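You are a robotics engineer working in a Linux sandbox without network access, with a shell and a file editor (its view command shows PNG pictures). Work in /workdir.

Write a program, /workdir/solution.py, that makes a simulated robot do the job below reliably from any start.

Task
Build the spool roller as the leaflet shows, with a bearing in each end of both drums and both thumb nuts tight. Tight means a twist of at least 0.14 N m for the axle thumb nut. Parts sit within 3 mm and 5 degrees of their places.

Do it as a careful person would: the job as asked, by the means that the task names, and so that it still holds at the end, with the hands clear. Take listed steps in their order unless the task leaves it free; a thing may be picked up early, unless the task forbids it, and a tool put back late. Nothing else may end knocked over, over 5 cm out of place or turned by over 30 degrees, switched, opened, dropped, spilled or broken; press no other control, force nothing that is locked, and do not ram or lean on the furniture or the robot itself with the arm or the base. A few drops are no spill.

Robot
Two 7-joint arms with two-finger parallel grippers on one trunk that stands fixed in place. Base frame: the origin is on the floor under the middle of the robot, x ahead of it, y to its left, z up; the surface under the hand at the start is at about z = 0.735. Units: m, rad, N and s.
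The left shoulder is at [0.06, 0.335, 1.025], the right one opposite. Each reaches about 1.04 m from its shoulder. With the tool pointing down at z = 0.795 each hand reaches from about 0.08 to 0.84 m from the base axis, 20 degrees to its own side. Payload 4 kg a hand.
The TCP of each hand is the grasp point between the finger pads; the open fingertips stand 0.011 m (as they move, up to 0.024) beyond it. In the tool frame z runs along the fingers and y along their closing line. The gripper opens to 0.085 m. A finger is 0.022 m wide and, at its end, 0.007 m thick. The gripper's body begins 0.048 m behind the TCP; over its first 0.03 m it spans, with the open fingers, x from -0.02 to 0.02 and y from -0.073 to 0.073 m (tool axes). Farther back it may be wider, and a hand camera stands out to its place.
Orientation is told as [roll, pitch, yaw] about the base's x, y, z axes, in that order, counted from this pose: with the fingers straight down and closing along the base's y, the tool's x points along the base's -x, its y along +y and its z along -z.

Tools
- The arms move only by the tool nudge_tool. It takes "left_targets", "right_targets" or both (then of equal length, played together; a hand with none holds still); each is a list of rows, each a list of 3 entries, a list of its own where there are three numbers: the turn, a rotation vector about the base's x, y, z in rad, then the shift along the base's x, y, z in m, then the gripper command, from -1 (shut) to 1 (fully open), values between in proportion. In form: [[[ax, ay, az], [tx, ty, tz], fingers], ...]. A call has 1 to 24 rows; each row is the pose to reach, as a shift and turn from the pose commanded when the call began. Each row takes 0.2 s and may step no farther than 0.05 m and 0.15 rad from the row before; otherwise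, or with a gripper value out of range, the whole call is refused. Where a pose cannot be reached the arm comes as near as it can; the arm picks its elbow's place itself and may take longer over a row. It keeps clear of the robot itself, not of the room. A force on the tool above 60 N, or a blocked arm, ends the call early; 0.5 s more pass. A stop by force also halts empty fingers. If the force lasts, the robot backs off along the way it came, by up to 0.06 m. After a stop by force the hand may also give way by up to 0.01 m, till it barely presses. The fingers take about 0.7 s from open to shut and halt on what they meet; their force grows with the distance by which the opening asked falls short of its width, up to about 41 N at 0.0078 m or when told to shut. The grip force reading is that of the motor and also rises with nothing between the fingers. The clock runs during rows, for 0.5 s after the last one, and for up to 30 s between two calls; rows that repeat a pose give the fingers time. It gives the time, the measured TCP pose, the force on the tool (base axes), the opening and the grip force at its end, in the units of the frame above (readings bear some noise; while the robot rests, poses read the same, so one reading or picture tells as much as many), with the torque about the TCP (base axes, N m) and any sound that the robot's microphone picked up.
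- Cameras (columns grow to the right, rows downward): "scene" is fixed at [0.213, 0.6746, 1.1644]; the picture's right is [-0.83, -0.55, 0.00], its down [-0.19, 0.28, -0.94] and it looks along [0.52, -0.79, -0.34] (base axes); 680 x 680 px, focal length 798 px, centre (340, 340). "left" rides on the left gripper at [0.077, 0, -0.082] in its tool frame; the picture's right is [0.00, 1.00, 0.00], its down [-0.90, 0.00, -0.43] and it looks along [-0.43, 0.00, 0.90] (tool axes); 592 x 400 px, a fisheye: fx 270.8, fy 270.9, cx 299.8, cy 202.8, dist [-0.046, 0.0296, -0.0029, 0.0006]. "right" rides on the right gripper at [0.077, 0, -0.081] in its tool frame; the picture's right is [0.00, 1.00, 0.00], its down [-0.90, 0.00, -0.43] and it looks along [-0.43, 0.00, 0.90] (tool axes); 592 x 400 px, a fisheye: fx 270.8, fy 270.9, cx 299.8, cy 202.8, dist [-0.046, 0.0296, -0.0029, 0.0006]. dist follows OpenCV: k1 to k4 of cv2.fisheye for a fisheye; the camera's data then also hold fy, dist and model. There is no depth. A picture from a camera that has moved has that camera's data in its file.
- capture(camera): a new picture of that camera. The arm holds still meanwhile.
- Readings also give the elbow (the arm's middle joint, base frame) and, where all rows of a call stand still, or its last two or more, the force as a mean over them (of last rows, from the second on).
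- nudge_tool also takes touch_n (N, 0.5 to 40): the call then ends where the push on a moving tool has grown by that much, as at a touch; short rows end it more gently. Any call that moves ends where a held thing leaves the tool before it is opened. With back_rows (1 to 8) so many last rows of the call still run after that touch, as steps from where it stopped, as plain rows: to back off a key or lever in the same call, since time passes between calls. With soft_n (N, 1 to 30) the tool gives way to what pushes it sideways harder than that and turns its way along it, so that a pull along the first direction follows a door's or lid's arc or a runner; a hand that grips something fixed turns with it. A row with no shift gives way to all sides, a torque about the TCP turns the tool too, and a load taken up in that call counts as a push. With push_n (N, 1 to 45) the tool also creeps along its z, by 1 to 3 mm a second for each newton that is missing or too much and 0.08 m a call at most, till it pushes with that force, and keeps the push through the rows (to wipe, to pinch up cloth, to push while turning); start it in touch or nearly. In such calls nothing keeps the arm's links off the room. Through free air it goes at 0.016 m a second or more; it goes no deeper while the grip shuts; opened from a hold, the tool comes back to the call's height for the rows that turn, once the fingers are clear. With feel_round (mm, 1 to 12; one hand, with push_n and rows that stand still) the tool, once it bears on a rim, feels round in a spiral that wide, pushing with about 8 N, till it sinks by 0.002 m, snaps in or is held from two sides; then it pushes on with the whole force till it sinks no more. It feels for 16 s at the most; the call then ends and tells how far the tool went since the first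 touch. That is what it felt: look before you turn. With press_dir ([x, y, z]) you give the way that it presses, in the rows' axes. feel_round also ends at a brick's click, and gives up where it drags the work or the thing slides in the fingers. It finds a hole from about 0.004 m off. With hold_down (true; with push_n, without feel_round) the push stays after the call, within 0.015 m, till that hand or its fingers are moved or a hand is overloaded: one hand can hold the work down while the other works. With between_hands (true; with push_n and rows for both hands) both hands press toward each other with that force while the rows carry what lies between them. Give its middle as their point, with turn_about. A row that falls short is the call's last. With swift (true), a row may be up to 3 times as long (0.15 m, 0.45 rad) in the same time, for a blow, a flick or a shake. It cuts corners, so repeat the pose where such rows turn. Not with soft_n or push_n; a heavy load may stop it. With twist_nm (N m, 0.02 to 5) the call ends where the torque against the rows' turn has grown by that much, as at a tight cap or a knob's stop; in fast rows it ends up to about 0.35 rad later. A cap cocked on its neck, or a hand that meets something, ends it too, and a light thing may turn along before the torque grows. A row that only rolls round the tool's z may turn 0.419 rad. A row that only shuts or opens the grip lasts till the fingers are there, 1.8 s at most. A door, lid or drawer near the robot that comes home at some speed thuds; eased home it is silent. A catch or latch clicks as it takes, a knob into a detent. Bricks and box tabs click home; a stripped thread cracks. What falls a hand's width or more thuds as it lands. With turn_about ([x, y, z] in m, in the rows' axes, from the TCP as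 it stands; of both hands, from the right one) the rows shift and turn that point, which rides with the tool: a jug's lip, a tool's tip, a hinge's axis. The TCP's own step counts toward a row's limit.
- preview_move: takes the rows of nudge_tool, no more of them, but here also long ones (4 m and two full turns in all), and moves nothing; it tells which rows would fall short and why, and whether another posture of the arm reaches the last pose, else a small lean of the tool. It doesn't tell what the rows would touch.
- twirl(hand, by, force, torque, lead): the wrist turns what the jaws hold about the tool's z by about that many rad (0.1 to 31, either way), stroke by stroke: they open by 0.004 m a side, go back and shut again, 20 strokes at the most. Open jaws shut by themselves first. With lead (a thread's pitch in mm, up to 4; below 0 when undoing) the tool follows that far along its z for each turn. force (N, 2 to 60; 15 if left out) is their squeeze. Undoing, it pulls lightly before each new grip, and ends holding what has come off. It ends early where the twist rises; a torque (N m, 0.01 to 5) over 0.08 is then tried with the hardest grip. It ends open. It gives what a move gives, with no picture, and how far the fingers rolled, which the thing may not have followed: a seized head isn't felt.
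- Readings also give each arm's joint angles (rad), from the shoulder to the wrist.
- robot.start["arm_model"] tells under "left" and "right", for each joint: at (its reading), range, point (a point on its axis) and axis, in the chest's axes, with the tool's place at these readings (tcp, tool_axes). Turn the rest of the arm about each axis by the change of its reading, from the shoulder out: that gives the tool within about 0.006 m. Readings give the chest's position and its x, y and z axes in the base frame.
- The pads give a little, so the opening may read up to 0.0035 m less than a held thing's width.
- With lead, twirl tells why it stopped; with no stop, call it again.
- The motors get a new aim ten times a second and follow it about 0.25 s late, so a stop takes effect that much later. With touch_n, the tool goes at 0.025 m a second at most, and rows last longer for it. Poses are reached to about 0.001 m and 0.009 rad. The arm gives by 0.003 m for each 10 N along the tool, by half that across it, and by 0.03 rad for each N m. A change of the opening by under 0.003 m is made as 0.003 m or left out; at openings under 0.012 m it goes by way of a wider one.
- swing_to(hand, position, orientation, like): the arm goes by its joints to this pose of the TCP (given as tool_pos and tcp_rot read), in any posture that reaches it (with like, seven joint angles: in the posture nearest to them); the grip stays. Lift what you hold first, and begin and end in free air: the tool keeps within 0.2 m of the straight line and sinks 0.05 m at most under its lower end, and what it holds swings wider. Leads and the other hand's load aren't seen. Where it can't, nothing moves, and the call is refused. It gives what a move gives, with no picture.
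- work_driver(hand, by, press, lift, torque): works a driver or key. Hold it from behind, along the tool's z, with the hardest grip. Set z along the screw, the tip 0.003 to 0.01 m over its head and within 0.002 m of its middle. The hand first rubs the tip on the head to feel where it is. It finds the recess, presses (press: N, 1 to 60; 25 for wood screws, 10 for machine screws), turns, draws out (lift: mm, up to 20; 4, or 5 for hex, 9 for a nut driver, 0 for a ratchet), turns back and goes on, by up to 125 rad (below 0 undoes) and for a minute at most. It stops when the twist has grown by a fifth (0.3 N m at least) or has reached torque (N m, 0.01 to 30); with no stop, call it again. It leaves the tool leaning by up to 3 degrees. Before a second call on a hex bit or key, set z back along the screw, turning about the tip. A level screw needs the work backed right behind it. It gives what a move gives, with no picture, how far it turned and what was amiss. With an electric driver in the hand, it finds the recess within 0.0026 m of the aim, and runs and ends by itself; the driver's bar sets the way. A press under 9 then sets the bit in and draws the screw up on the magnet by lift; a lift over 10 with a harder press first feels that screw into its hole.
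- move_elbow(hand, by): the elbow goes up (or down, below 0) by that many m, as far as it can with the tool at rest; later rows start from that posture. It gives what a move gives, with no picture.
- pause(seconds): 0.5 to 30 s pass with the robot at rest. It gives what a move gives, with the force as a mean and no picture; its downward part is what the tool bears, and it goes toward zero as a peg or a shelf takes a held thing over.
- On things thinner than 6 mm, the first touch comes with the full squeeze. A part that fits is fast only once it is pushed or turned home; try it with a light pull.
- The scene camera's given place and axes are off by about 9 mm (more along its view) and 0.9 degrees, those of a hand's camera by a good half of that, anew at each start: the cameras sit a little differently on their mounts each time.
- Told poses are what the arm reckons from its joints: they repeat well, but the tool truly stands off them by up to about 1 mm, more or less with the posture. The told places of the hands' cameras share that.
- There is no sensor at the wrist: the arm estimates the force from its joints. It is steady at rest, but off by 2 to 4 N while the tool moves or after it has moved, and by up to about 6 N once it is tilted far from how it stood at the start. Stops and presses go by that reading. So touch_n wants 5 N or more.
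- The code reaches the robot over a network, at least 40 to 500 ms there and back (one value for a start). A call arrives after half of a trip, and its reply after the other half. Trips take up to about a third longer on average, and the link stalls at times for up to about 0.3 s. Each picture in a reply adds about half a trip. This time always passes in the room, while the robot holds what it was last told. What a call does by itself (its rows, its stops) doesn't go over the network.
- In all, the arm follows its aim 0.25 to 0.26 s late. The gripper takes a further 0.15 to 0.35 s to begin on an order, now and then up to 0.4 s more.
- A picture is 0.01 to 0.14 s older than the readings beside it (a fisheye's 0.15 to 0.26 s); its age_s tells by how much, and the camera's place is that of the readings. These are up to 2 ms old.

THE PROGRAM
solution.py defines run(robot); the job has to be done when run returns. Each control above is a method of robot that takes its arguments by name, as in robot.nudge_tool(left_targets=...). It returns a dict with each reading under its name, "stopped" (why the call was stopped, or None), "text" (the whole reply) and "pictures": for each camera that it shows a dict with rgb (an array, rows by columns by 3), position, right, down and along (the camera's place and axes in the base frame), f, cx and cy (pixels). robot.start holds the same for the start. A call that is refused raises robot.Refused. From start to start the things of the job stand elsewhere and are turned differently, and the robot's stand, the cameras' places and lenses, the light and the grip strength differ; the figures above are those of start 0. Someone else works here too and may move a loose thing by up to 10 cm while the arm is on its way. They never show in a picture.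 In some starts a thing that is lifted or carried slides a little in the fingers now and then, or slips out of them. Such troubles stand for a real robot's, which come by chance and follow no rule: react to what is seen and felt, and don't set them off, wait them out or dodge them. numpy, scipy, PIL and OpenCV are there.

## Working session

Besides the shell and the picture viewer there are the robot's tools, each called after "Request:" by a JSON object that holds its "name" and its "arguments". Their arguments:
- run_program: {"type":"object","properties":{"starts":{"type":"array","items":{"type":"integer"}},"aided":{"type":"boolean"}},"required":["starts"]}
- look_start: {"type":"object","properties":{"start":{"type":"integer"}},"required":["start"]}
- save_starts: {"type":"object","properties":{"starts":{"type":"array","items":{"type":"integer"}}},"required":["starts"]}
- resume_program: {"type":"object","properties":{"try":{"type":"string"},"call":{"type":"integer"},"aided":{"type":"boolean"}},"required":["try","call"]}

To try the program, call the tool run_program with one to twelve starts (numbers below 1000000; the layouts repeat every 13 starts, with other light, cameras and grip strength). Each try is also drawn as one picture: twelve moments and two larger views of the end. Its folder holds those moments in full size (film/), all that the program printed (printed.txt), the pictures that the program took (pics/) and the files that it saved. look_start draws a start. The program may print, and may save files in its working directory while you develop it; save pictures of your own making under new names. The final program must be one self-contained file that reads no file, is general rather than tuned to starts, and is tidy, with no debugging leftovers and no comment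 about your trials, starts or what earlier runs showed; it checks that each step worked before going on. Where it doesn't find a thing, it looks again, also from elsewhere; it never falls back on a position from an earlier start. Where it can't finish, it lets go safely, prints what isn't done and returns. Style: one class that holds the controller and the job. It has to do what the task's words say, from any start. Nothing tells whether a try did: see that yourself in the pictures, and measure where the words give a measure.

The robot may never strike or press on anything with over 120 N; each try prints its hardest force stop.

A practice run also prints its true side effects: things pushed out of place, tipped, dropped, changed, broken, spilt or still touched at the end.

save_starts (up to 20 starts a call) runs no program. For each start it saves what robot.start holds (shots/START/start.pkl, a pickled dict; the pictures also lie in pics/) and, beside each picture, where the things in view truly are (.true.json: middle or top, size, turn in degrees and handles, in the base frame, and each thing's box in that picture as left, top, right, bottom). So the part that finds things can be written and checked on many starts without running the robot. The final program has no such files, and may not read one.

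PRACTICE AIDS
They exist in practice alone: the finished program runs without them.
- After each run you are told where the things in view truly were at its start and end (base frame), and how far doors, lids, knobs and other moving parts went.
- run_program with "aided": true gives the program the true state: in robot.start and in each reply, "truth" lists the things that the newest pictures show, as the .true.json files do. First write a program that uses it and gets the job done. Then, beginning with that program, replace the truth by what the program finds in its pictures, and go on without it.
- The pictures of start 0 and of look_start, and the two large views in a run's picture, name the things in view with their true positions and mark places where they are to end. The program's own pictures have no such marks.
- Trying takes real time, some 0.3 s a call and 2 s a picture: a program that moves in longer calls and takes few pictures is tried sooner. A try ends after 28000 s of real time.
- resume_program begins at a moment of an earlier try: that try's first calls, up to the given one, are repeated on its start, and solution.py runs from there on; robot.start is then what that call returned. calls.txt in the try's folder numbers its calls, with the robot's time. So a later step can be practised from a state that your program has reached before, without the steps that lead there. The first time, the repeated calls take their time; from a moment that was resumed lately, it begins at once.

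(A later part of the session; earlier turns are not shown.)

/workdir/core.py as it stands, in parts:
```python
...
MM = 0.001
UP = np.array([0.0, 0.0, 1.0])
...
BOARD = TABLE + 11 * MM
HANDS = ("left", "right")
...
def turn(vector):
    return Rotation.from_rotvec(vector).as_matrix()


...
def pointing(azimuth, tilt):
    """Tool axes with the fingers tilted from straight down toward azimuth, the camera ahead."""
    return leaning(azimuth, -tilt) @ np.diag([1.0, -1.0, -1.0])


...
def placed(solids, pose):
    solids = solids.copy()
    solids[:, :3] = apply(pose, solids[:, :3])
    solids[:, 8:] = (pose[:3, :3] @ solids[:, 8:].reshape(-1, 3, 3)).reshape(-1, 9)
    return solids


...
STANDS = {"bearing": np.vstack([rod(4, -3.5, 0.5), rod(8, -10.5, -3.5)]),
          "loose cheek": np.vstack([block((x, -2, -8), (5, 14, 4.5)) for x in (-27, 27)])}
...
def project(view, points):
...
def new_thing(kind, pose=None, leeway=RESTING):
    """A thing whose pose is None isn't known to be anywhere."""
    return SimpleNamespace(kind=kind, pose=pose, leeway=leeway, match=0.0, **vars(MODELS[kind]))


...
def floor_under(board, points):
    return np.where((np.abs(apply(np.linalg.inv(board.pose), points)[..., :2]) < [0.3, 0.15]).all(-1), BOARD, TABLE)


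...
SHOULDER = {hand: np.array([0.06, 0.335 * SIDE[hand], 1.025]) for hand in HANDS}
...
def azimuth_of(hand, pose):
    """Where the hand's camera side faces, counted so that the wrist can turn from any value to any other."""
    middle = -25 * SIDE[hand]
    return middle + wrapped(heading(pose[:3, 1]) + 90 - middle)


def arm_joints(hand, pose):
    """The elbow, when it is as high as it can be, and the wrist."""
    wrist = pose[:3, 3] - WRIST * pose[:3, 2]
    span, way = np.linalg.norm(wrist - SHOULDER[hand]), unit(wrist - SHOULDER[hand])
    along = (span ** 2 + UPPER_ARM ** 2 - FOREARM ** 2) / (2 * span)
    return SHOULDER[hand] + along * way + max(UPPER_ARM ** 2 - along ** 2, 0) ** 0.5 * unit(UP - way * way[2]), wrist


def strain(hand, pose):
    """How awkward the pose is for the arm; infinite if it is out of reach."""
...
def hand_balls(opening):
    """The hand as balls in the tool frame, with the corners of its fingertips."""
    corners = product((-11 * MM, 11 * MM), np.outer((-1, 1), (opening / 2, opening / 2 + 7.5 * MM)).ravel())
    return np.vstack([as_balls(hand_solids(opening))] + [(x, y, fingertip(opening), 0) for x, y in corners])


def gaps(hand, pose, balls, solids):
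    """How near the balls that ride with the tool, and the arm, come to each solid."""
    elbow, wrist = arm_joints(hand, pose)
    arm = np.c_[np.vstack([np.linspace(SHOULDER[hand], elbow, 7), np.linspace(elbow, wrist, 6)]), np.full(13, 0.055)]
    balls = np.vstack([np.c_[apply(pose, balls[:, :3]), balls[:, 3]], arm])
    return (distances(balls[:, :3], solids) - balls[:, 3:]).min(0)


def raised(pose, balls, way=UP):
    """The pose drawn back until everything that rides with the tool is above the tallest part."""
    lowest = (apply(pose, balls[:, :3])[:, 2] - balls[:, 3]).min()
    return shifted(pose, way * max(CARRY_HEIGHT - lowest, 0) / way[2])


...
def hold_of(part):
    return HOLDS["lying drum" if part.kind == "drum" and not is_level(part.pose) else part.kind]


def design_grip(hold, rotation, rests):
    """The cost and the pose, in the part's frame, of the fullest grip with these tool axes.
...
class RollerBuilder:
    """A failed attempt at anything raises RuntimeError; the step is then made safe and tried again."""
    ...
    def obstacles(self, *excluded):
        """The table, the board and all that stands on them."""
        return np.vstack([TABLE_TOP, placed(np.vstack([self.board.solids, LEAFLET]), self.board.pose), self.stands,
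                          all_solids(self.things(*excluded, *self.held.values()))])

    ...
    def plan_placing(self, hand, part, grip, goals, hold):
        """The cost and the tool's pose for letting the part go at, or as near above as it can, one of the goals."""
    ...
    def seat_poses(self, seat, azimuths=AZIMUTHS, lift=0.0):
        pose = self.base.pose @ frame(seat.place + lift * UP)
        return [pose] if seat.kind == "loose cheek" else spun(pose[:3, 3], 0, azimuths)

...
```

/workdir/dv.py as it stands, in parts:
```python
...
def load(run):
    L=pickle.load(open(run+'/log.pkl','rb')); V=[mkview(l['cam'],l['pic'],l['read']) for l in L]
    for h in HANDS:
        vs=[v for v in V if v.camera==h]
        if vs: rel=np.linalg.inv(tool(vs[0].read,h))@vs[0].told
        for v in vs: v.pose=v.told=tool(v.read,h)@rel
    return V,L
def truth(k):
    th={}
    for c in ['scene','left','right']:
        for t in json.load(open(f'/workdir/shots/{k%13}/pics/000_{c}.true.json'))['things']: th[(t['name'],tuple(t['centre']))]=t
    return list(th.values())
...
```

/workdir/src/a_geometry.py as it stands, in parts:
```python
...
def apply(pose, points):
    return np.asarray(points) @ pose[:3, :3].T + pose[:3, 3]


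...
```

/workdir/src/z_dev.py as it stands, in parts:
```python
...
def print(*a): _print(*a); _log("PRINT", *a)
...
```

View /workdir/runs/013_start0/film.png

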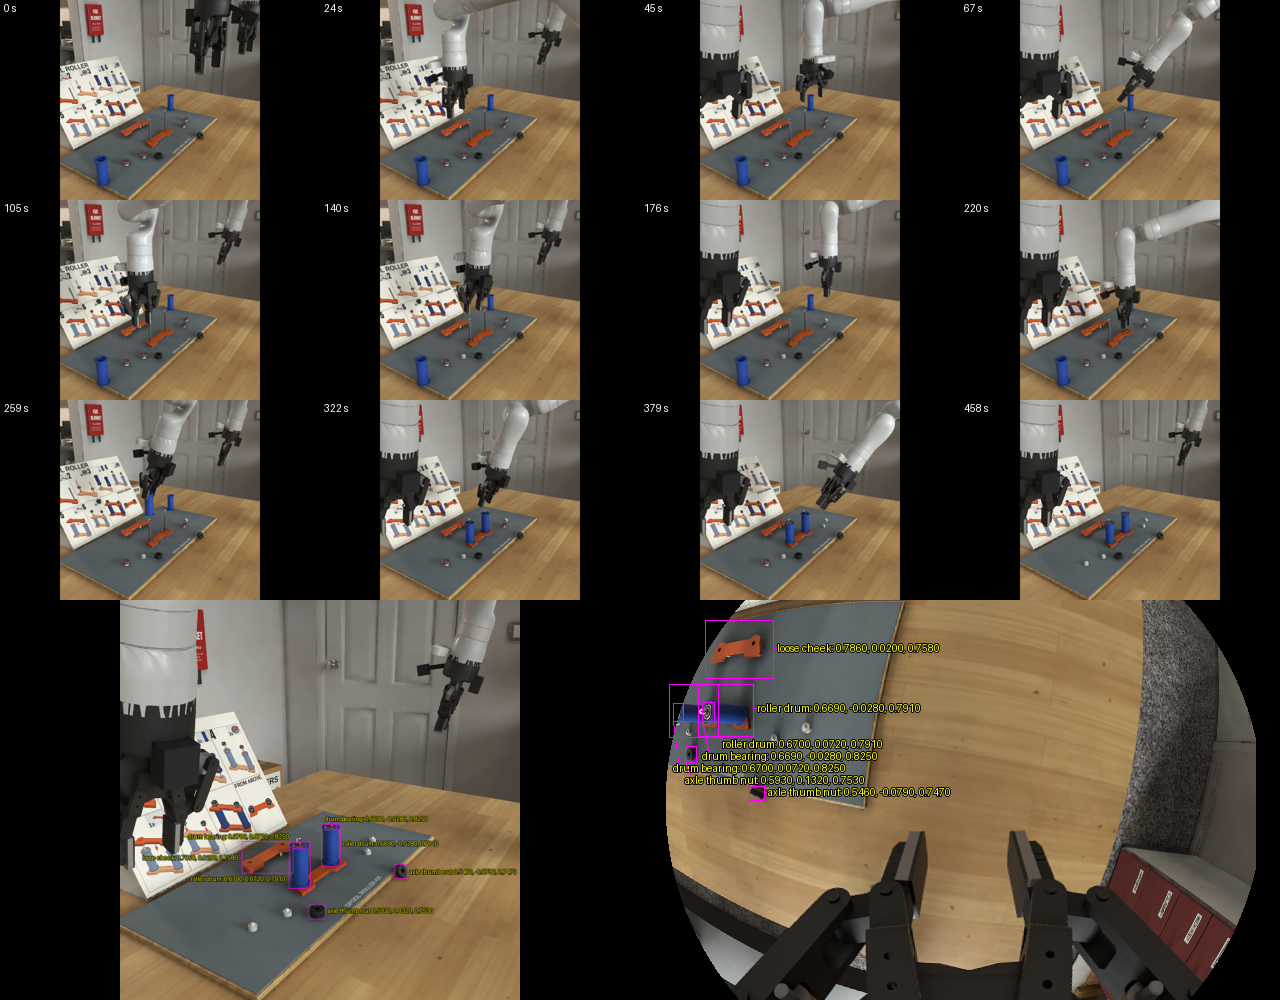

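```bash
cd /workdir && cut -c1-200 runs/013_start0/dev.log | sed -n 190,260p | grep -v "^ *[0-9.]* rise"; cat > mock.py <<'EOF'
import pickle, sys, numpy as np
import core
from core import *
np.set_printoptions(suppress=True, precision=4, linewidth=200)
class _U(pickle.Unpickler):
    pass
def shots(run): return pickle.load(open(f'runs/{run}/shots.pkl','rb'))
class R:
    class Refused(Exception): pass
def builder(run, k=-1):
    S=shots(run); s=S[k]
    r=R(); r.start=pickle.load(open('shots/0/start.pkl','rb'))
    b=RollerBuilder(r); b.board=new_thing('board', s['board'])
    b.base=s['things'][0]; b.parts=s['things'][1:]
    b.mount[s['hand']]=s['mount']
    for p in b.parts:
        if p.stand and abs(p.pose[2,3]-BOARD-p.height/2-p.stand)<1e-3: b.stands=np.vstack([b.stands,placed(STANDS[p.kind],p.pose)])
    return b,S
def ptxt(hand,T):
    if T is None: return None
    az = azimuth_of(hand, T); d = turn(np.radians(az) * UP)[:, 0]
    return "%s az %.0f tilt %.0f" % (np.round(T[:3, 3], 4), az, np.degrees(np.arctan2(T[:3, 2] @ d, -T[2, 2])))
EOF
cat > t20.py <<'EOF'
from mock import *
b,S=builder('013_start0')
part=[p for p in b.parts if p.kind=='loose cheek'][0]
seat=b.seats[6]; goals=b.seat_poses(seat); hold=hold_of(part)
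print(part.pose, goals)
for tilt in (45,30,15,0):
  for flip in (1,-1):
    rests=[(pose, floor_under(b.board, pose[:3, 3])) for pose in (part.pose, goals[0])]
    c,grip=design_grip(hold, pointing(90-90*flip,tilt), rests)
    for hand in HANDS:
        balls=np.vstack([hand_balls(hold[2] * MM), hand_balls((hold[2] + 16) * MM)])
        pose=part.pose@grip
        g=gaps(hand,pose,balls,b.obstacles(part))
        print(tilt,flip,hand,round(c,2),ptxt(hand,pose),strain(hand,pose),strain(hand,raised(pose,balls)),g.min(),g.argmin(), b.plan_placing(hand,part,grip,goals,hold)[0], np.linalg.norm(arm_joints(hand,raised(pose,balls))[1]-SHOULDER[hand]))
EOF
python t20.py
```

```text
   346.6 approach  r [ 0.6281 -0.1239  0.7728] az 45 tilt 37 err [-0.9  0.6 -0.3] 0.002 w 38.1 f 0 F [-1.8, -1.9, -2.8] Tz 0.06  
   348.3 set_finge r [ 0.6285 -0.1241  0.7738] az 45 tilt 37 err [-0.5  0.4  0.7] 0.003 w 21.3 f 41 F [0.1, -0.6, -1.3] Tz 0.04  
   355.9 go        r [0.6624 0.0638 0.8852] az 45 tilt 37 err [-0.1  0.2 -0.6] 0.003 w 21.3 f 41 F [0.4, -0.7, -1.7] Tz 0.02  
  look #34 right (line_up) elbow [0.3501, -0.2479, 1.3178] q [0.295, 0.805, -0.368, 1.466, 0.251, 0.283, 0.096]
    measure axle cheek match 0.71 at [0.6718 0.0208 0.7495] lean 0.0 yaw -89.9 moved [ 0.9 -0.3  0. ] [0.  0.  0.2] TRUE err [ 1.8 -0.2  0. ] tilt 0 yaw -90.0
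    measure bearing match 0.91 at [0.6698 0.0717 0.8682] lean 0.2 yaw 45.1 moved [-0.4  0.4  0.1] [-0. -0. -0.] TRUE err [ 1.8 -1.3  0.2] tilt 1 yaw -90.0
   359.6 line_up   r [0.664  0.0626 0.8868] az 45 tilt 37 err [ 0.3 -0.3  1. ] 0.006 w 21.3 f 41 F [0.6, -1.6, -2.2] Tz 0.16  
   362.4 lower_ont r [0.6642 0.0633 0.8626] az 45 tilt 37 err [0.5 0.4 7.4] 0.008 w 21.3 f 41 F [-1.6, -0.5, -3.0] Tz -0.08 stopped in row 2 (right hand): the force on the tool changed by as much as w
   365.7 go        r [0.6634 0.0629 0.8855] az 45 tilt 37 err [-0.3 -0.  -0.3] 0.006 w 21.3 f 41 F [-1.5, 0.1, 0.2] Tz -0.13  
  look #35 right (line_up) elbow [0.3509, -0.2479, 1.317] q [0.293, 0.806, -0.368, 1.459, 0.25, 0.29, 0.099]
    measure axle cheek match 0.70 at [0.6707 0.0212 0.7495] lean 0.0 yaw -91.1 moved [-1.2  0.4  0. ] [ 0.  -0.  -1.2] TRUE err [ 0.7 -0.7  0. ] tilt 0 yaw -90.0
    measure bearing match 0.92 at [0.671  0.0709 0.8684] lean 0.3 yaw 45.0 moved [-0.1  0.   0. ] [-0.  0.  0.] TRUE err [ 2.  -1.1  0.4] tilt 1 yaw -90.0
   369.6 line_up   r [0.6632 0.063  0.8855] az 45 tilt 37 err [-0.5 -0.2 -0.3] 0.005 w 21.3 f 41 F [-1.5, 0.1, 0.1] Tz -0.12  
   372.1 lower_ont r [0.6639 0.0631 0.8564] az 45 tilt 37 err [ 0.2 -0.1  1.2] 0.003 w 21.3 f 40 F [1.0, -0.2, -0.3] Tz 0.03  
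   373.8 set_finge r [0.6639 0.0631 0.855 ] az 45 tilt 37 err [ 0.2 -0.1 -0.2] 0.003 w 33.3 f 0 F [0.4, -0.6, -1.8] Tz 0.10  
   378.0 go        r [ 0.587  -0.0145  0.897 ] az 45 tilt 37 err [ 0.3 -0.8  0.4] 0.004 w 40.5 f 0 F [0.3, -0.9, -1.6] Tz 0.06  
  look #36 right (watch) elbow [0.301, -0.3031, 1.3689] q [0.138, 0.621, -0.435, 1.834, 0.244, 0.119, 0.133]
    measure axle cheek match 0.86 at [0.6715 0.0207 0.7495] lean 0.0 yaw -90.7 moved [ 0.9 -0.5  0. ] [ 0.  -0.   0.4] TRUE err [ 1.5 -1.2  0. ] tilt 0 yaw -90.0
    seat True bearing match 0.92 at [0.6723 0.0704 0.8267] lean 0.0 yaw -90.7 moved [ 0.2 -0.3  1.2] [0. 0. 0.] TRUE err [ 2.3 -1.6  1.7] tilt 0 yaw -93.0
PRINT upper bearing 1: in place
== upper bearing 2
    plan 0.8s bearing left cost 5.16 [0.6441 0.2129 0.7731] az 15 tilt 37 point [-1.  0. 20.]
   386.7 go        r [ 0.5992 -0.4103  0.9796] az 10 tilt 15 err [-0.8 -0.3 -0.4] 0.005 w 40.5 f 0 F [-1.3, 1.7, -2.5] Tz -0.08  
   389.5 go        l [0.6441 0.2128 0.8843] az 15 tilt 37 err [-0.  -0.1 -0.4] 0.004 w 38.4 f 0 F [-1.1, 0.5, 0.7] Tz -0.22  
  look #37 left (pick) elbow [0.2431, 0.1449, 1.3551] q [0.817, 0.658, 0.637, 1.871, 0.03, 0.176, -0.682]
    measure bearing match 0.92 at [0.6547 0.2155 0.7565] lean 0.0 yaw 15.0 moved [-0.3 -0.3 -0. ] [ 0.  0. -0.] TRUE err [-0.3  0.5  0.5] tilt 0 yaw -90.0
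   392.9 pick      l [0.6436 0.2126 0.8847] az 15 tilt 37 err [-0.3  0.   0. ] 0.004 w 38.4 f 0 F [-0.8, 0.6, 0.6] Tz -0.25  
   396.9 approach  l [0.6447 0.2128 0.8075] az 15 tilt 37 err [ 0.8  0.2 -0.6] 0.007 w 38.4 f 0 F [-1.7, -0.4, 3.0] Tz -0.09  
  look #38 left (pick) elbow [0.2879, 0.123, 1.3122] q [0.757, 0.812, 0.565, 1.906, -0.01, -0.007, -0.7]
    measure bearing match 0.92 at [0.655  0.2152 0.7565] lean 0.0 yaw 15.0 moved [ 0.3 -0.2 -0. ] [-0.  0. -0.] TRUE err [0.  0.2 0.5] tilt 0 yaw -90.0
   400.5 pick      l [0.6437 0.2121 0.8077] az 15 tilt 37 err [-0.5 -0.2 -0.3] 0.005 w 38.4 f 0 F [-1.3, -0.2, 1.0] Tz -0.16  
   402.9 approach  l [0.6441 0.2122 0.7734] az 15 tilt 37 err [-0.1 -0.1  0.3] 0.006 w 38.4 f 0 F [-1.4, 0.9, 3.3] Tz -0.07  
   404.7 set_finge l [0.6438 0.2122 0.7732] az 15 tilt 37 err [-0.4 -0.1  0.1] 0.006 w 21.3 f 40 F [-1.5, 0.7, 3.1] Tz -0.08  
   412.6 go        l [ 0.6597 -0.0268  0.8855] az -14 tilt 37 err [-0.  -0.5 -0.3] 0.009 w 21.3 f 40 F [-0.9, 0.3, 0.9] Tz -0.16  
  look #39 left (line_up) elbow [0.255, 0.1181, 1.3309] q [0.846, 0.749, 0.344, 1.557, 0.07, 0.257, -0.471]
    measure axle cheek match 0.66 at [0.6697 0.023  0.7495] lean 0.0 yaw -90.3 moved [-1.9  2.3  0. ] [0.  0.  0.3] TRUE err [-0.3  1.   0. ] tilt 0 yaw -90.0
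    measure bearing match 0.92 at [ 0.6705 -0.0297  0.8692] lean 0.3 yaw -14.6 moved [-0.3 -0.1  0.1] [ 0. -0.  0.] TRUE err [-0.5  0.3  0.2] tilt 1 yaw -119.0
   416.4 go        l [ 0.6587 -0.0241  0.8857] az -15 tilt 37 err [ 0.3 -0.2 -0.1] 0.004 w 21.3 f 41 F [-1.1, -1.0, 1.0] Tz -0.09  
  look #40 left (line_up) elbow [0.259, 0.125, 1.334] q [0.82, 0.742, 0.318, 1.564, 0.07, 0.253, -0.452]
    measure axle cheek match 0.69 at [0.6698 0.0227 0.7495] lean 0.0 yaw -90.2 moved [ 0.2 -0.3  0. ] [0.  0.  0.1] TRUE err [-0.2  0.7  0. ] tilt 0 yaw -90.0
    measure bearing match 0.92 at [ 0.6697 -0.0273  0.8692] lean 0.2 yaw -15.2 moved [-0.  -0.   0.4] [-0. -0.  0.] TRUE err [-0.3 -0.3  0.2] tilt 0 yaw -120.0
   420.1 line_up   l [ 0.6579 -0.0232  0.8866] az -15 tilt 37 err [-0.8  1.   0.8] 0.004 w 21.3 f 41 F [-1.2, -0.9, 0.6] Tz -0.20  
   422.7 lower_ont l [ 0.6579 -0.024   0.8557] az -15 tilt 37 err [-0.8  0.2  0.4] 0.006 w 21.3 f 41 F [-2.4, -1.9, 1.9] Tz 0.05  
   424.5 set_finge l [ 0.6581 -0.0237  0.8562] az -15 tilt 37 err [-0.6  0.5  0.9] 0.004 w 33.3 f 0 F [-3.0, -0.7, 1.7] Tz 0.03  
   428.3 go        l [0.553  0.0048 0.897 ] az -15 tilt 37 err [-0.7  1.   0.4] 0.006 w 40.5 f 0 F [-1.2, -0.2, 1.4] Tz -0.16  
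  look #41 left (watch) elbow [0.1769, 0.1301, 1.376] q [1.068, 0.574, 0.497, 1.92, 0.08, 0.11, -0.539]
    measure axle cheek match 0.91 at [0.67   0.0227 0.7495] lean 0.0 yaw -90.4 moved [ 0.1 -0.   0. ] [ 0.  -0.  -0.1] TRUE err [-0.   0.7  0. ] tilt 0 yaw -90.0
    seat True bearing match 0.92 at [ 0.6696 -0.0276  0.8261] lean 0.0 yaw -90.4 moved [-0.1 -0.3  0.6] [ 0. -0. -0.] TRUE err [0.6 0.4 1.1] tilt 0 yaw -118.0
PRINT upper bearing 2: in place
== loose cheek
    plan 0.0s None
    plan 0.1s None
    plan 0.0s None
    plan 0.0s None
PRINT loose cheek: no hand can take the loose cheek
    plan 0.0s None
    plan 0.1s None
    plan 0.0s None
    plan 0.0s None
PRINT loose cheek: no hand can take the loose cheek
[[-0.003   1.     -0.      0.7911]
 [-1.     -0.003  -0.      0.0201]
 [-0.      0.      1.      0.7585]
 [ 0.      0.      0.      1.    ]] [array([[-0.0062,  1.    ,  0.    ,  0.67  ],
       [-1.    , -0.0062, -0.0002,  0.0227],
       [-0.0002, -0.    ,  1.    ,  0.8325],
       [ 0.    ,  0.    ,  0.    ,  1.    ]])]
45 1 left 0.0 [0.7893 0.0332 0.7723] az -90 tilt 45 inf inf 0.0016913829991858694 1 0.8471644619649964 0.7388807647276974
45 1 right 0.0 [0.7893 0.0332 0.7723] az -90 tilt 45 inf inf 0.0016913829991858694 1 inf 0.9400225062357149
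45 -1 left 0.0 [0.7892 0.007  0.7723] az 90 tilt 45 inf inf 0.0016916385760633087 1 inf 0.9143610671669646
45 -1 right 0.0 [0.7892 0.007  0.7723] az 90 tilt 45 inf inf 0.0016916385760633087 1 0.7499306612762355 0.743089075320755
30 1 left 0.0 [0.7893 0.0296 0.775 ] az -90 tilt 30 inf inf 0.002821307983372162 1 0.7260383248588664 0.7563106864512217
30 1 right 0.0 [0.7893 0.0296 0.775 ] az -90 tilt 30 inf inf 0.002821307983372162 1 inf 0.9049914534293065
30 -1 left 0.0 [0.7893 0.0106 0.775 ] az 90 tilt 30 inf inf 0.0028217697252728765 1 inf 0.8817360006347964
30 -1 right 0.0 [0.7893 0.0106 0.775 ] az 90 tilt 30 inf inf 0.0028217697252728765 1 0.6395909028371674 0.7643782147907512
15 1 left 0.0 [0.7893 0.025  0.7769] az -90 tilt 15 inf inf 0.004974720599419008 1 0.6037553142097151 0.7814593252869722
15 1 right 0.0 [0.7893 0.025  0.7769] az -90 tilt 15 inf inf 0.004974720599419008 1 inf 0.8669004103366198
15 -1 left 0.0 [0.7893 0.0152 0.7769] az 90 tilt 15 inf inf 0.004975333805133769 1 inf 0.8467755576192303
15 -1 right 0.0 [0.7893 0.0152 0.7769] az 90 tilt 15 inf inf 0.004975333805133769 1 0.6524754063772927 0.7937306947648661
0 1 left 0.0 [0.7893 0.0201 0.7775] az -90 tilt -0 inf inf 0.0076513043356256135 1 1.116892576064834 0.8120484267253207
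0 1 right 0.0 [0.7893 0.0201 0.7775] az -90 tilt -0 inf inf 0.0076513043356256135 1 3.697264758643265 0.8284508975903818
0 -1 left 0.0 [0.7893 0.0201 0.7775] az 90 tilt 0 inf inf 0.0076513043356256135 1 2.309525732464985 0.8120484267253207
0 -1 right 0.0 [0.7893 0.0201 0.7775] az 90 tilt 0 inf inf 0.0076513043356256135 1 2.327779845690423 0.8284508975903818
```

```bash
cd /workdir && ls; ls runs; ls runs/013_start0; grep -l -i cheek *.py | head -20; grep -n -i -A12 "cheek" exp*.py 2>/dev/null | head -120
```

```text
__pycache__
build.sh
core.py
d10.npy
dv.py
geo.py
last.sh
lib.py
m1.py
mock.py
mont.py
mounts.pkl
pics
runs
shots
show.py
solution.py
src
start0
summ.py
t1.py
t10.py
t11.py
t12.py
t13.py
t14.py
t2.py
t20.py
t3.py
t4.py
t5.py
t6.py
t7.py
t8.py
t9.py
v
002_start10
003_start10
005_start10
006_start10
007_start10
008_start10
009_start10
010_start10
011_start10
012_start26
012_start27
012_start30
012_start32
012_start33
012_start37
013_start0
013_start10
calls.txt
dev.log
film
film.png
pics
printed.txt
shots.pkl
solution.py
core.py
dv.py
solution.py
t11.py
t13.py
t20.py
t5.py
t6.py
t7.py
```

```bash
cd /workdir && grep -n -i "0\.79\|0\.786\|cheek" runs/00[6-9]_start10/solution.py runs/01[01]_start10/solution.py | cut -c1-260 | head -40; grep -n "0.78[0-9]\|0\.79" runs/00[6-9]_start10/printed.txt | cut -c1-260 | head -20
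```

```text
runs/006_start10/solution.py:9:            if t['name']=='axle cheek': T['c']=t
runs/007_start10/solution.py:28:        d=np.array(T['axle cheek']['centre'])-T['loose cheek']['centre']; d[2]=0; P+=d
runs/008_start10/solution.py:6:    def cap(h,names=('cheek',)):
runs/008_start10/solution.py:16:        d=np.array(T['axle cheek']['centre'])-T['loose cheek']['centre']; d[2]=0; P+=d
runs/008_start10/solution.py:29:    x.at(h,A+Z(0.858),R,on); cap(h,['nut','cheek']); x.cap('scene')
runs/008_start10/solution.py:30:    x.at(h,A+Z(0.84),R,on,step=0.002,touch_n=5); cap(h,['nut','cheek'])
runs/009_start10/solution.py:6:    def cap(h,names=('axle cheek',)):
runs/009_start10/solution.py:9:            if t['name']=='axle cheek' or ('nut' in t['name'] and t['centre'][2]>0.8): print('   ',t['name'],t['centre'],t['yaw'],t['tilt'],t['foot_top_z'],{k:v for k,v in t.items() if k not in('name','centre','yaw','tilt','foot_
runs/010_start10/solution.py:6:    def cap(h,names=('axle cheek',)):
runs/010_start10/solution.py:9:            if t['name']=='axle cheek' or ('nut' in t['name'] and t['centre'][2]>0.8): print('   ',t['name'],t['centre'],t['yaw'],t['tilt'],t['foot_top_z'])
runs/011_start10/solution.py:6:    def cap(h,names=('axle cheek',)):
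runs/011_start10/solution.py:9:            if t['name']=='axle cheek' or ('nut' in t['name'] and t['centre'][2]>0.8): print('   ',t['name'],t['centre'],t['yaw'],t['tilt'],t['foot_top_z'])
runs/006_start10/printed.txt:6:    axle cheek [0.666, 0.02, 0.794] -90.0 0 [0.746, 0.842]
runs/006_start10/printed.txt:8:err [-0.2 -0.1 -0.3] [0.003 0.003 0.002] left t 27.0 p [0.6613 0.073  0.7807] F [-2.1, 1.2, 1.2] T [-0.05, -0.3, 0.21] w 0.0216 f 38.0  
runs/006_start10/printed.txt:10:    axle cheek [0.666, 0.02, 0.794] -90.0 0 [0.746, 0.842]
runs/006_start10/printed.txt:12:grip left t 29.5 p [0.6613 0.073  0.781 ] F [-2.2, 1.2, 1.4] T [-0.05, -0.31, 0.21] w 0.0364 f 0.1  
runs/006_start10/printed.txt:14:    axle cheek [0.666, 0.02, 0.794] -90.0 0 [0.746, 0.842]
runs/006_start10/printed.txt:19:    axle cheek [0.666, 0.02, 0.794] -90.0 0 [0.746, 0.842]
runs/006_start10/printed.txt:21:err [-0.4  0.4  0.1] [ 0.    -0.001 -0.003] right t 53.8 p [ 0.6611 -0.0327  0.7811] F [0.3, -0.6, -0.4] T [-0.05, -0.11, 0.12] w 0.0216 f 37.9  
runs/006_start10/printed.txt:23:    axle cheek [0.665, 0.021, 0.794] -90.0 0 [0.746, 0.842]
runs/006_start10/printed.txt:25:grip right t 56.4 p [ 0.6616 -0.033   0.7809] F [-0.3, -1.9, -0.7] T [0.15, -0.17, 0.24] w 0.0364 f 0.0  
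runs/006_start10/printed.txt:27:    axle cheek [0.666, 0.021, 0.794] -90.0 0 [0.746, 0.842]
runs/006_start10/printed.txt:33:    axle cheek [0.666, 0.021, 0.794] -90.0 0 [0.746, 0.842]
runs/006_start10/printed.txt:37:    roller drum [0.67, 0.071, 0.791] -168.0 1 [0.754, 0.829]
runs/006_start10/printed.txt:38:    axle cheek [0.666, 0.021, 0.794] -90.0 0 [0.746, 0.842]
runs/006_start10/printed.txt:42:    roller drum [0.67, 0.071, 0.791] -168.0 0 [0.754, 0.828]
runs/006_start10/printed.txt:43:    axle cheek [0.666, 0.021, 0.794] -90.0 0 [0.746, 0.842]
runs/006_start10/printed.txt:49:    axle cheek [0.666, 0.021, 0.794] -90.0 0 [0.746, 0.842]
runs/006_start10/printed.txt:53:    roller drum [0.669, -0.03, 0.791] -74.0 0 [0.754, 0.828]
runs/006_start10/printed.txt:54:    axle cheek [0.665, 0.021, 0.794] -90.0 0 [0.746, 0.842]
runs/006_start10/printed.txt:58:    roller drum [0.669, -0.03, 0.791] -74.0 0 [0.754, 0.828]
runs/006_start10/printed.txt:59:    axle cheek [0.665, 0.021, 0.794] -90.0 0 [0.746, 0.842]
```

```bash
cd /workdir && python - <<'EOF'
from dv import *
import json,glob
for k in range(13):
    t=truth(k)
    print(k,[ (x['name'][:10],x['centre'],x['yaw'],x['tilt']) for x in t if x['name'] in('loose cheek','axle cheek')])
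EOF
```

```text
0 [('loose chee', [0.786, 0.02, 0.758], -90.0, 0), ('axle cheek', [0.666, 0.02, 0.794], -90.0, 0)]
1 [('loose chee', [0.786, 0.02, 0.758], -90.0, 0), ('axle cheek', [0.666, 0.02, 0.794], -90.0, 0)]
2 [('loose chee', [0.786, 0.02, 0.758], -90.0, 0), ('axle cheek', [0.666, 0.02, 0.794], -90.0, 0)]
3 [('loose chee', [0.786, 0.02, 0.758], -90.0, 0), ('axle cheek', [0.666, 0.02, 0.794], -90.0, 0)]
4 [('loose chee', [0.614, -0.07, 0.758], 90.0, 0), ('axle cheek', [0.734, -0.07, 0.794], 90.0, 0)]
5 [('loose chee', [0.786, 0.02, 0.758], -90.0, 0), ('axle cheek', [0.666, 0.02, 0.794], -90.0, 0)]
6 [('loose chee', [0.786, 0.02, 0.758], -90.0, 0), ('axle cheek', [0.666, 0.02, 0.794], -90.0, 0)]
7 [('loose chee', [0.786, 0.02, 0.758], -90.0, 0), ('axle cheek', [0.666, 0.02, 0.794], -90.0, 0)]
8 [('loose chee', [0.786, 0.02, 0.758], -90.0, 0), ('axle cheek', [0.666, 0.02, 0.794], -90.0, 0)]
9 [('loose chee', [0.786, 0.02, 0.758], -90.0, 0), ('axle cheek', [0.666, 0.02, 0.794], -90.0, 0)]
10 [('loose chee', [0.786, 0.02, 0.758], -90.0, 0), ('axle cheek', [0.666, 0.02, 0.794], -90.0, 0)]
11 [('loose chee', [0.736, -0.03, 0.758], -90.0, 0), ('axle cheek', [0.616, -0.03, 0.794], -90.0, 0)]
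12 [('loose chee', [0.786, 0.02, 0.758], -90.0, 0), ('axle cheek', [0.666, 0.02, 0.794], -90.0, 0)]
```

```bash
cd /workdir && cat runs/007_start10/solution.py | cut -c1-240; sed -n 1,28p runs/008_start10/solution.py | cut -c1-240; grep -n "p \[0.7[6-9]" runs/00[78]_start10/printed.txt | cut -c1-220 | head; sed -n 1,40p lib.py | cut -c1-200
```

```text
import sys; sys.path.insert(0,'/workdir')
from lib import *
Z=lambda z:np.array([0,0,z])
def run(robot):
    x=X(robot); T={}
    def cap(h,near=None):
        r=x.cap(h,near=near); T['all']=r['truth']
        for t in r['truth']: T[t['name']]=t
    Rs={'left':ori(-20,37),'right':ori(20,37)}; off=[-0.003,0,0.019]
    home={'left':[0.55,0.28,0.95],'right':[0.55,-0.28,0.95]}
    h='right'; R=Rs[h]
    A=np.array([0.670,-0.0315,0])
    x.at(h,A+Z(0.850),R,off); cap(h,near=A)
    x.at(h,A+Z(0.838),R,off,step=0.005,touch_n=6); cap(h,near=A)
    x.grip(h,0.036)
    x.at(h,A+Z(0.88),R,off,quiet=True); cap(h,near=A)
    x.go(h,home[h],quiet=True)
    h='left'; R=rv([0,-np.radians(3),0])@ori(-90,45); C=np.array([0.788,0.02,0])
    x.at(h,[0.72,0.05,0.92],R,off,g=G(0.045))
    x.at(h,C+Z(0.80),R,off)
    x.at(h,C+Z(0.7585),R,off,step=0.01)
    x.grip(h,0)
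    x.at(h,C+Z(0.80),R,off,step=0.01)
    x.at(h,[0.76,0.02,0.87],R,off)
    P=np.array([0.668,0.0205,0])
    x.at(h,P+Z(0.852),R,off); cap(h,near=P)
    for k in range(2):
        d=np.array(T['axle cheek']['centre'])-T['loose cheek']['centre']; d[2]=0; P+=d
        x.at(h,P+Z(0.852),R,off); cap(h,near=P)
    x.at(h,P+Z(0.830),R,off,step=0.002,touch_n=6); cap(h,near=P); x.cap('scene')
    x.save()
import sys; sys.path.insert(0,'/workdir')
from lib import *
Z=lambda z:np.array([0,0,z])
def run(robot):
    x=X(robot); T={}
    def cap(h,names=('cheek',)):
        r=x.cap(h,names); T['all']=r['truth']
        for t in r['truth']: T[t['name']]=t
    off=[-0.003,0,0.019]
    home={'left':[0.55,0.28,0.95],'right':[0.55,-0.28,0.95]}
    h='left'; R=rv([0,0,np.radians(5)])@rv([0,-np.radians(3),0])@ori(-90,45)
    x.go(h,x.cmd[h][0]+Z(0.006))
    P=np.array([0.663,0.0185,0])
    x.at(h,P+Z(0.852),R,off); cap(h)
    for k in range(1):
        d=np.array(T['axle cheek']['centre'])-T['loose cheek']['centre']; d[2]=0; P+=d
        x.at(h,P+Z(0.852),R,off); cap(h)
    x.at(h,P+Z(0.834),R,off,step=0.002,touch_n=6); cap(h)
    x.grip(h,0.04); cap(h)
    x.at(h,P+Z(0.9),R,off); cap(h)
    x.go(h,home[h],ori(-20,37))
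    h='right'; R=ori(20,0); N=np.array([0.584,-0.108,0]); on=[0,0,0.019]
    x.at(h,N+Z(0.88),R,on,g=G(0.045)); cap(h,['nut'])
    x.at(h,N+Z(0.78),R,on); cap(h,['nut'])
    x.at(h,N+Z(0.756),R,on,step=0.01); cap(h,['nut'])
    x.grip(h,0); cap(h,['nut'])
    x.at(h,N+Z(0.87),R,on); cap(h,['nut'])
    A=np.array([0.669,-0.032,0])
runs/007_start10/printed.txt:20:err [-0.2 -0.3  1.2] [-0.003  0.001 -0.002] left t 158.5 p [0.787  0.031  0.8167] F [0.0, 2.8, 0.9] T [-0.37, -0.29, 0.24] w 0.0456 f 0.1  
runs/007_start10/printed.txt:21:err [ 0.1 -0.1  0.1] [-0.003  0.001 -0.   ] left t 160.1 p [0.7873 0.0312 0.7741] F [-1.1, 2.9, 1.9] T [-0.11, -0.38, 0.4] w 0.0456 f 0.0  
runs/007_start10/printed.txt:22:grip left t 162.2 p [0.7874 0.0312 0.7744] F [-1.0, 2.7, 1.1] T [-0.12, -0.37, 0.35] w 0.0224 f 38.0  
runs/007_start10/printed.txt:23:err [-0.2  0.5  1. ] [-0.002  0.001 -0.001] left t 163.8 p [0.787  0.0318 0.8165] F [0.7, 2.9, -0.2] T [-0.3, -0.23, 0.0] w 0.0224 f 38.0  
import numpy as np, pickle
from scipy.spatial.transform import Rotation as Rot
R0=np.diag([-1.,1,-1]); UP=np.array([0,0,1.])
def ori(az,tilt):
    a,t=np.radians([az,tilt]); d=np.array([np.cos(a),np.sin(a),0])
    x=np.cos(t)*d+np.sin(t)*UP; z=np.sin(t)*d-np.cos(t)*UP
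    return np.column_stack([x,np.cross(z,x),z])
def rv(w): return Rot.from_rotvec(w).as_matrix()
def lg(R): return Rot.from_matrix(R).as_rotvec()
def G(w): return float(np.clip(w/0.0425-1,-1,1))
np.set_printoptions(suppress=True,precision=4,linewidth=200)
class X:
    def __init__(s,robot):
        s.r=robot; s.last=robot.start; s.log=[]
        s.g={h:(G(s.last[h+'_grip_width']) if s.last[h+'_finger_force']<10 else -1.) for h in('left','right')}
        s.cmd={h:s.pose(h) for h in ('left','right')}
    def pose(s,h):
        return np.array(s.last[h+'_tool_pos']), Rot.from_euler('xyz',s.last[h+'_tcp_rot']).as_matrix()@R0
    def rep(s,h,tag=''):
        L=s.last
        print(tag,h,'t',L['time'],'p',np.array(L[h+'_tool_pos']),'F',L[h+'_force'],'T',L[h+'_torque'],'w',L[h+'_grip_width'],'f',L[h+'_finger_force'],(L['stopped'] or '')[:90],
              {k:v for k,v in L.items() if not k.startswith(('left','right','chest','stopped')) and k not in('text','time','stopped','truth','pictures')} or '')
    def path(s,h,poses,g=None,step=0.04,hold=0,quiet=False,rstep=0.14,**kw):
        p0,Ra=s.cmd[h]
        if g is not None: s.g[h]=g
        seq=[]; pa,Rb=p0,Ra
        for p,R in poses:
            p=np.array(p,float); d=p-pa; w=lg(R@Rb.T)
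            n=int(max(1,np.ceil(np.linalg.norm(d)/step),np.ceil(np.linalg.norm(w)/rstep)))
            seq+=[(pa+d*(i+1)/n,rv(w*(i+1)/n)@Rb) for i in range(n)]
            pa,Rb=p,R
        seq+=[seq[-1]]*hold
        while seq:
            part,seq=seq[:20],seq[20:]
            p0,Ra=s.cmd[h]
            rows=[[list(lg(R@Ra.T)),list(p-p0),s.g[h]] for p,R in part]
            s.last=s.r.nudge_tool(**{h+'_targets':rows},**kw)
            if s.last['stopped'] or any(k in kw for k in('push_n','soft_n')):
                s.cmd[h]=s.pose(h); break
            s.cmd[h]=part[-1]
```

```bash
cd /workdir && sed -n 1,60p dv.py | cut -c1-220; cat > t21.py <<'EOF'
from mock import *
import dv, cv2
S=shots('013_start0')
ims=[]
for k,x in ((18,50),(26,-50),(34,-50),(39,50)):
    s=S[k]; v=s['view']; base=s['things'][0]
    p=project(v,apply(base.pose,np.array([[x,0,92.5]])*MM))[0]
    x0,y0=int(p[0]-50),int(p[1]-50)
    im=cv2.resize(v.picture['rgb'][y0:y0+100,x0:x0+100],None,fx=5,fy=5,interpolation=cv2.INTER_CUBIC)
    ims.append(im)
cv2.imwrite('v/a.png',np.vstack([np.hstack(ims[:2]),np.hstack(ims[2:])])[...,::-1])
EOF
python t21.py
```

```text
from core import *
import core,pickle,json,glob,time
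from PIL import Image,ImageDraw
np.set_printoptions(suppress=True,precision=4,linewidth=200)
R0=np.diag([-1.,1,-1])
def tool(read,h): return frame(read[h+'_tool_pos'],Rotation.from_euler('xyz',read[h+'_tcp_rot']).as_matrix()@R0)
def mkview(cam,pic,read,mount=None):
    hands=np.vstack([placed(hand_solids(read[h+'_grip_width']),tool(read,h)) for h in HANDS])
    T=camera_pose(pic)
    return SimpleNamespace(camera=cam,picture=pic,told=T,pose=T if mount is None else T@mount,hands=hands,read=read)
def load(run):
    L=pickle.load(open(run+'/log.pkl','rb')); V=[mkview(l['cam'],l['pic'],l['read']) for l in L]
    for h in HANDS:
        vs=[v for v in V if v.camera==h]
        if vs: rel=np.linalg.inv(tool(vs[0].read,h))@vs[0].told
        for v in vs: v.pose=v.told=tool(v.read,h)@rel
    return V,L
def truth(k):
    th={}
    for c in ['scene','left','right']:
        for t in json.load(open(f'/workdir/shots/{k%13}/pics/000_{c}.true.json'))['things']: th[(t['name'],tuple(t['centre']))]=t
    return list(th.values())
KIND={'drum bearing':'bearing','roller drum':'drum','axle thumb nut':'nut','loose cheek':'loose cheek','axle cheek':'axle cheek'}
def tthing(t):
    k=KIND[t['name']]; c=np.array(t['centre'],float); R=turn(UP*np.radians(t['yaw']))
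    if 'cheek' in k: c=c+R[:,1]*0.004; c[2]=t['foot_top_z'][0]+0.0035
    if k=='bearing': c[2]=np.mean(t['foot_top_z'])
    return new_thing(k,frame(c,R))
def overlay(view,things,obst=None,sc=2,box=None,hand=False):
    im=cv2.resize(view.picture['rgb'],None,fx=sc,fy=sc,interpolation=cv2.INTER_CUBIC)
    solids=np.vstack([view.hands]+[placed(t.solids,t.pose) for t in things]+([] if obst is None else [obst]))
    if hand:
        h,w=view.picture['rgb'].shape[:2]; g=np.stack(np.meshgrid(np.arange(0,w,2.),np.arange(0,h,2.)),-1)
        S=view.hands if obst is None else np.vstack([view.hands,obst])
        d=ray_depths(view.pose[:3,3],rays_through(view,g.reshape(-1,2)),S); m=np.where(np.isfinite(d.min(1)),d.argmin(1),-1).reshape(g.shape[:2])
        e=(m!=np.roll(m,1,0))|(m!=np.roll(m,1,1)); 
        for y,x in zip(*np.nonzero(e)): im[int(y*2*sc),int(x*2*sc)]=(0,255,255); 
    for t in things:
        P,A,C=seen_edges(view,placed_edges(t.edges,t.pose),solids)
        if len(P)<1: continue
        o,f,px=edge_offsets(view,P,A,C,2)
        for uv,oo,ff in zip(project(view,P),o,f):
            x,y=((uv+.5)*sc-.5).round().astype(int)
            im[max(y-1,0):y+1,max(x-1,0):x+1]=(0,255,0) if ff and abs(oo)<1 else (255,255,0) if ff else (255,0,255)
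    if box is not None: im=im[int(box[1]*sc):int(box[3]*sc),int(box[0]*sc):int(box[2]*sc)]
    return im
def sheet(ims,cols,out='v/a.png'):
    h=max(i.shape[0] for i in ims); w=max(i.shape[1] for i in ims)
    W=np.zeros((h*((len(ims)+cols-1)//cols),w*cols,3),np.uint8)
    for k,i in enumerate(ims): W[(k//cols)*h:(k//cols)*h+i.shape[0],(k%cols)*w:(k%cols)*w+i.shape[1]]=i
    Image.fromarray(W).save(out)
NONE=np.zeros((0,17))
HM=np.diag(np.r_[[.005]*3,[.008]*3])
```

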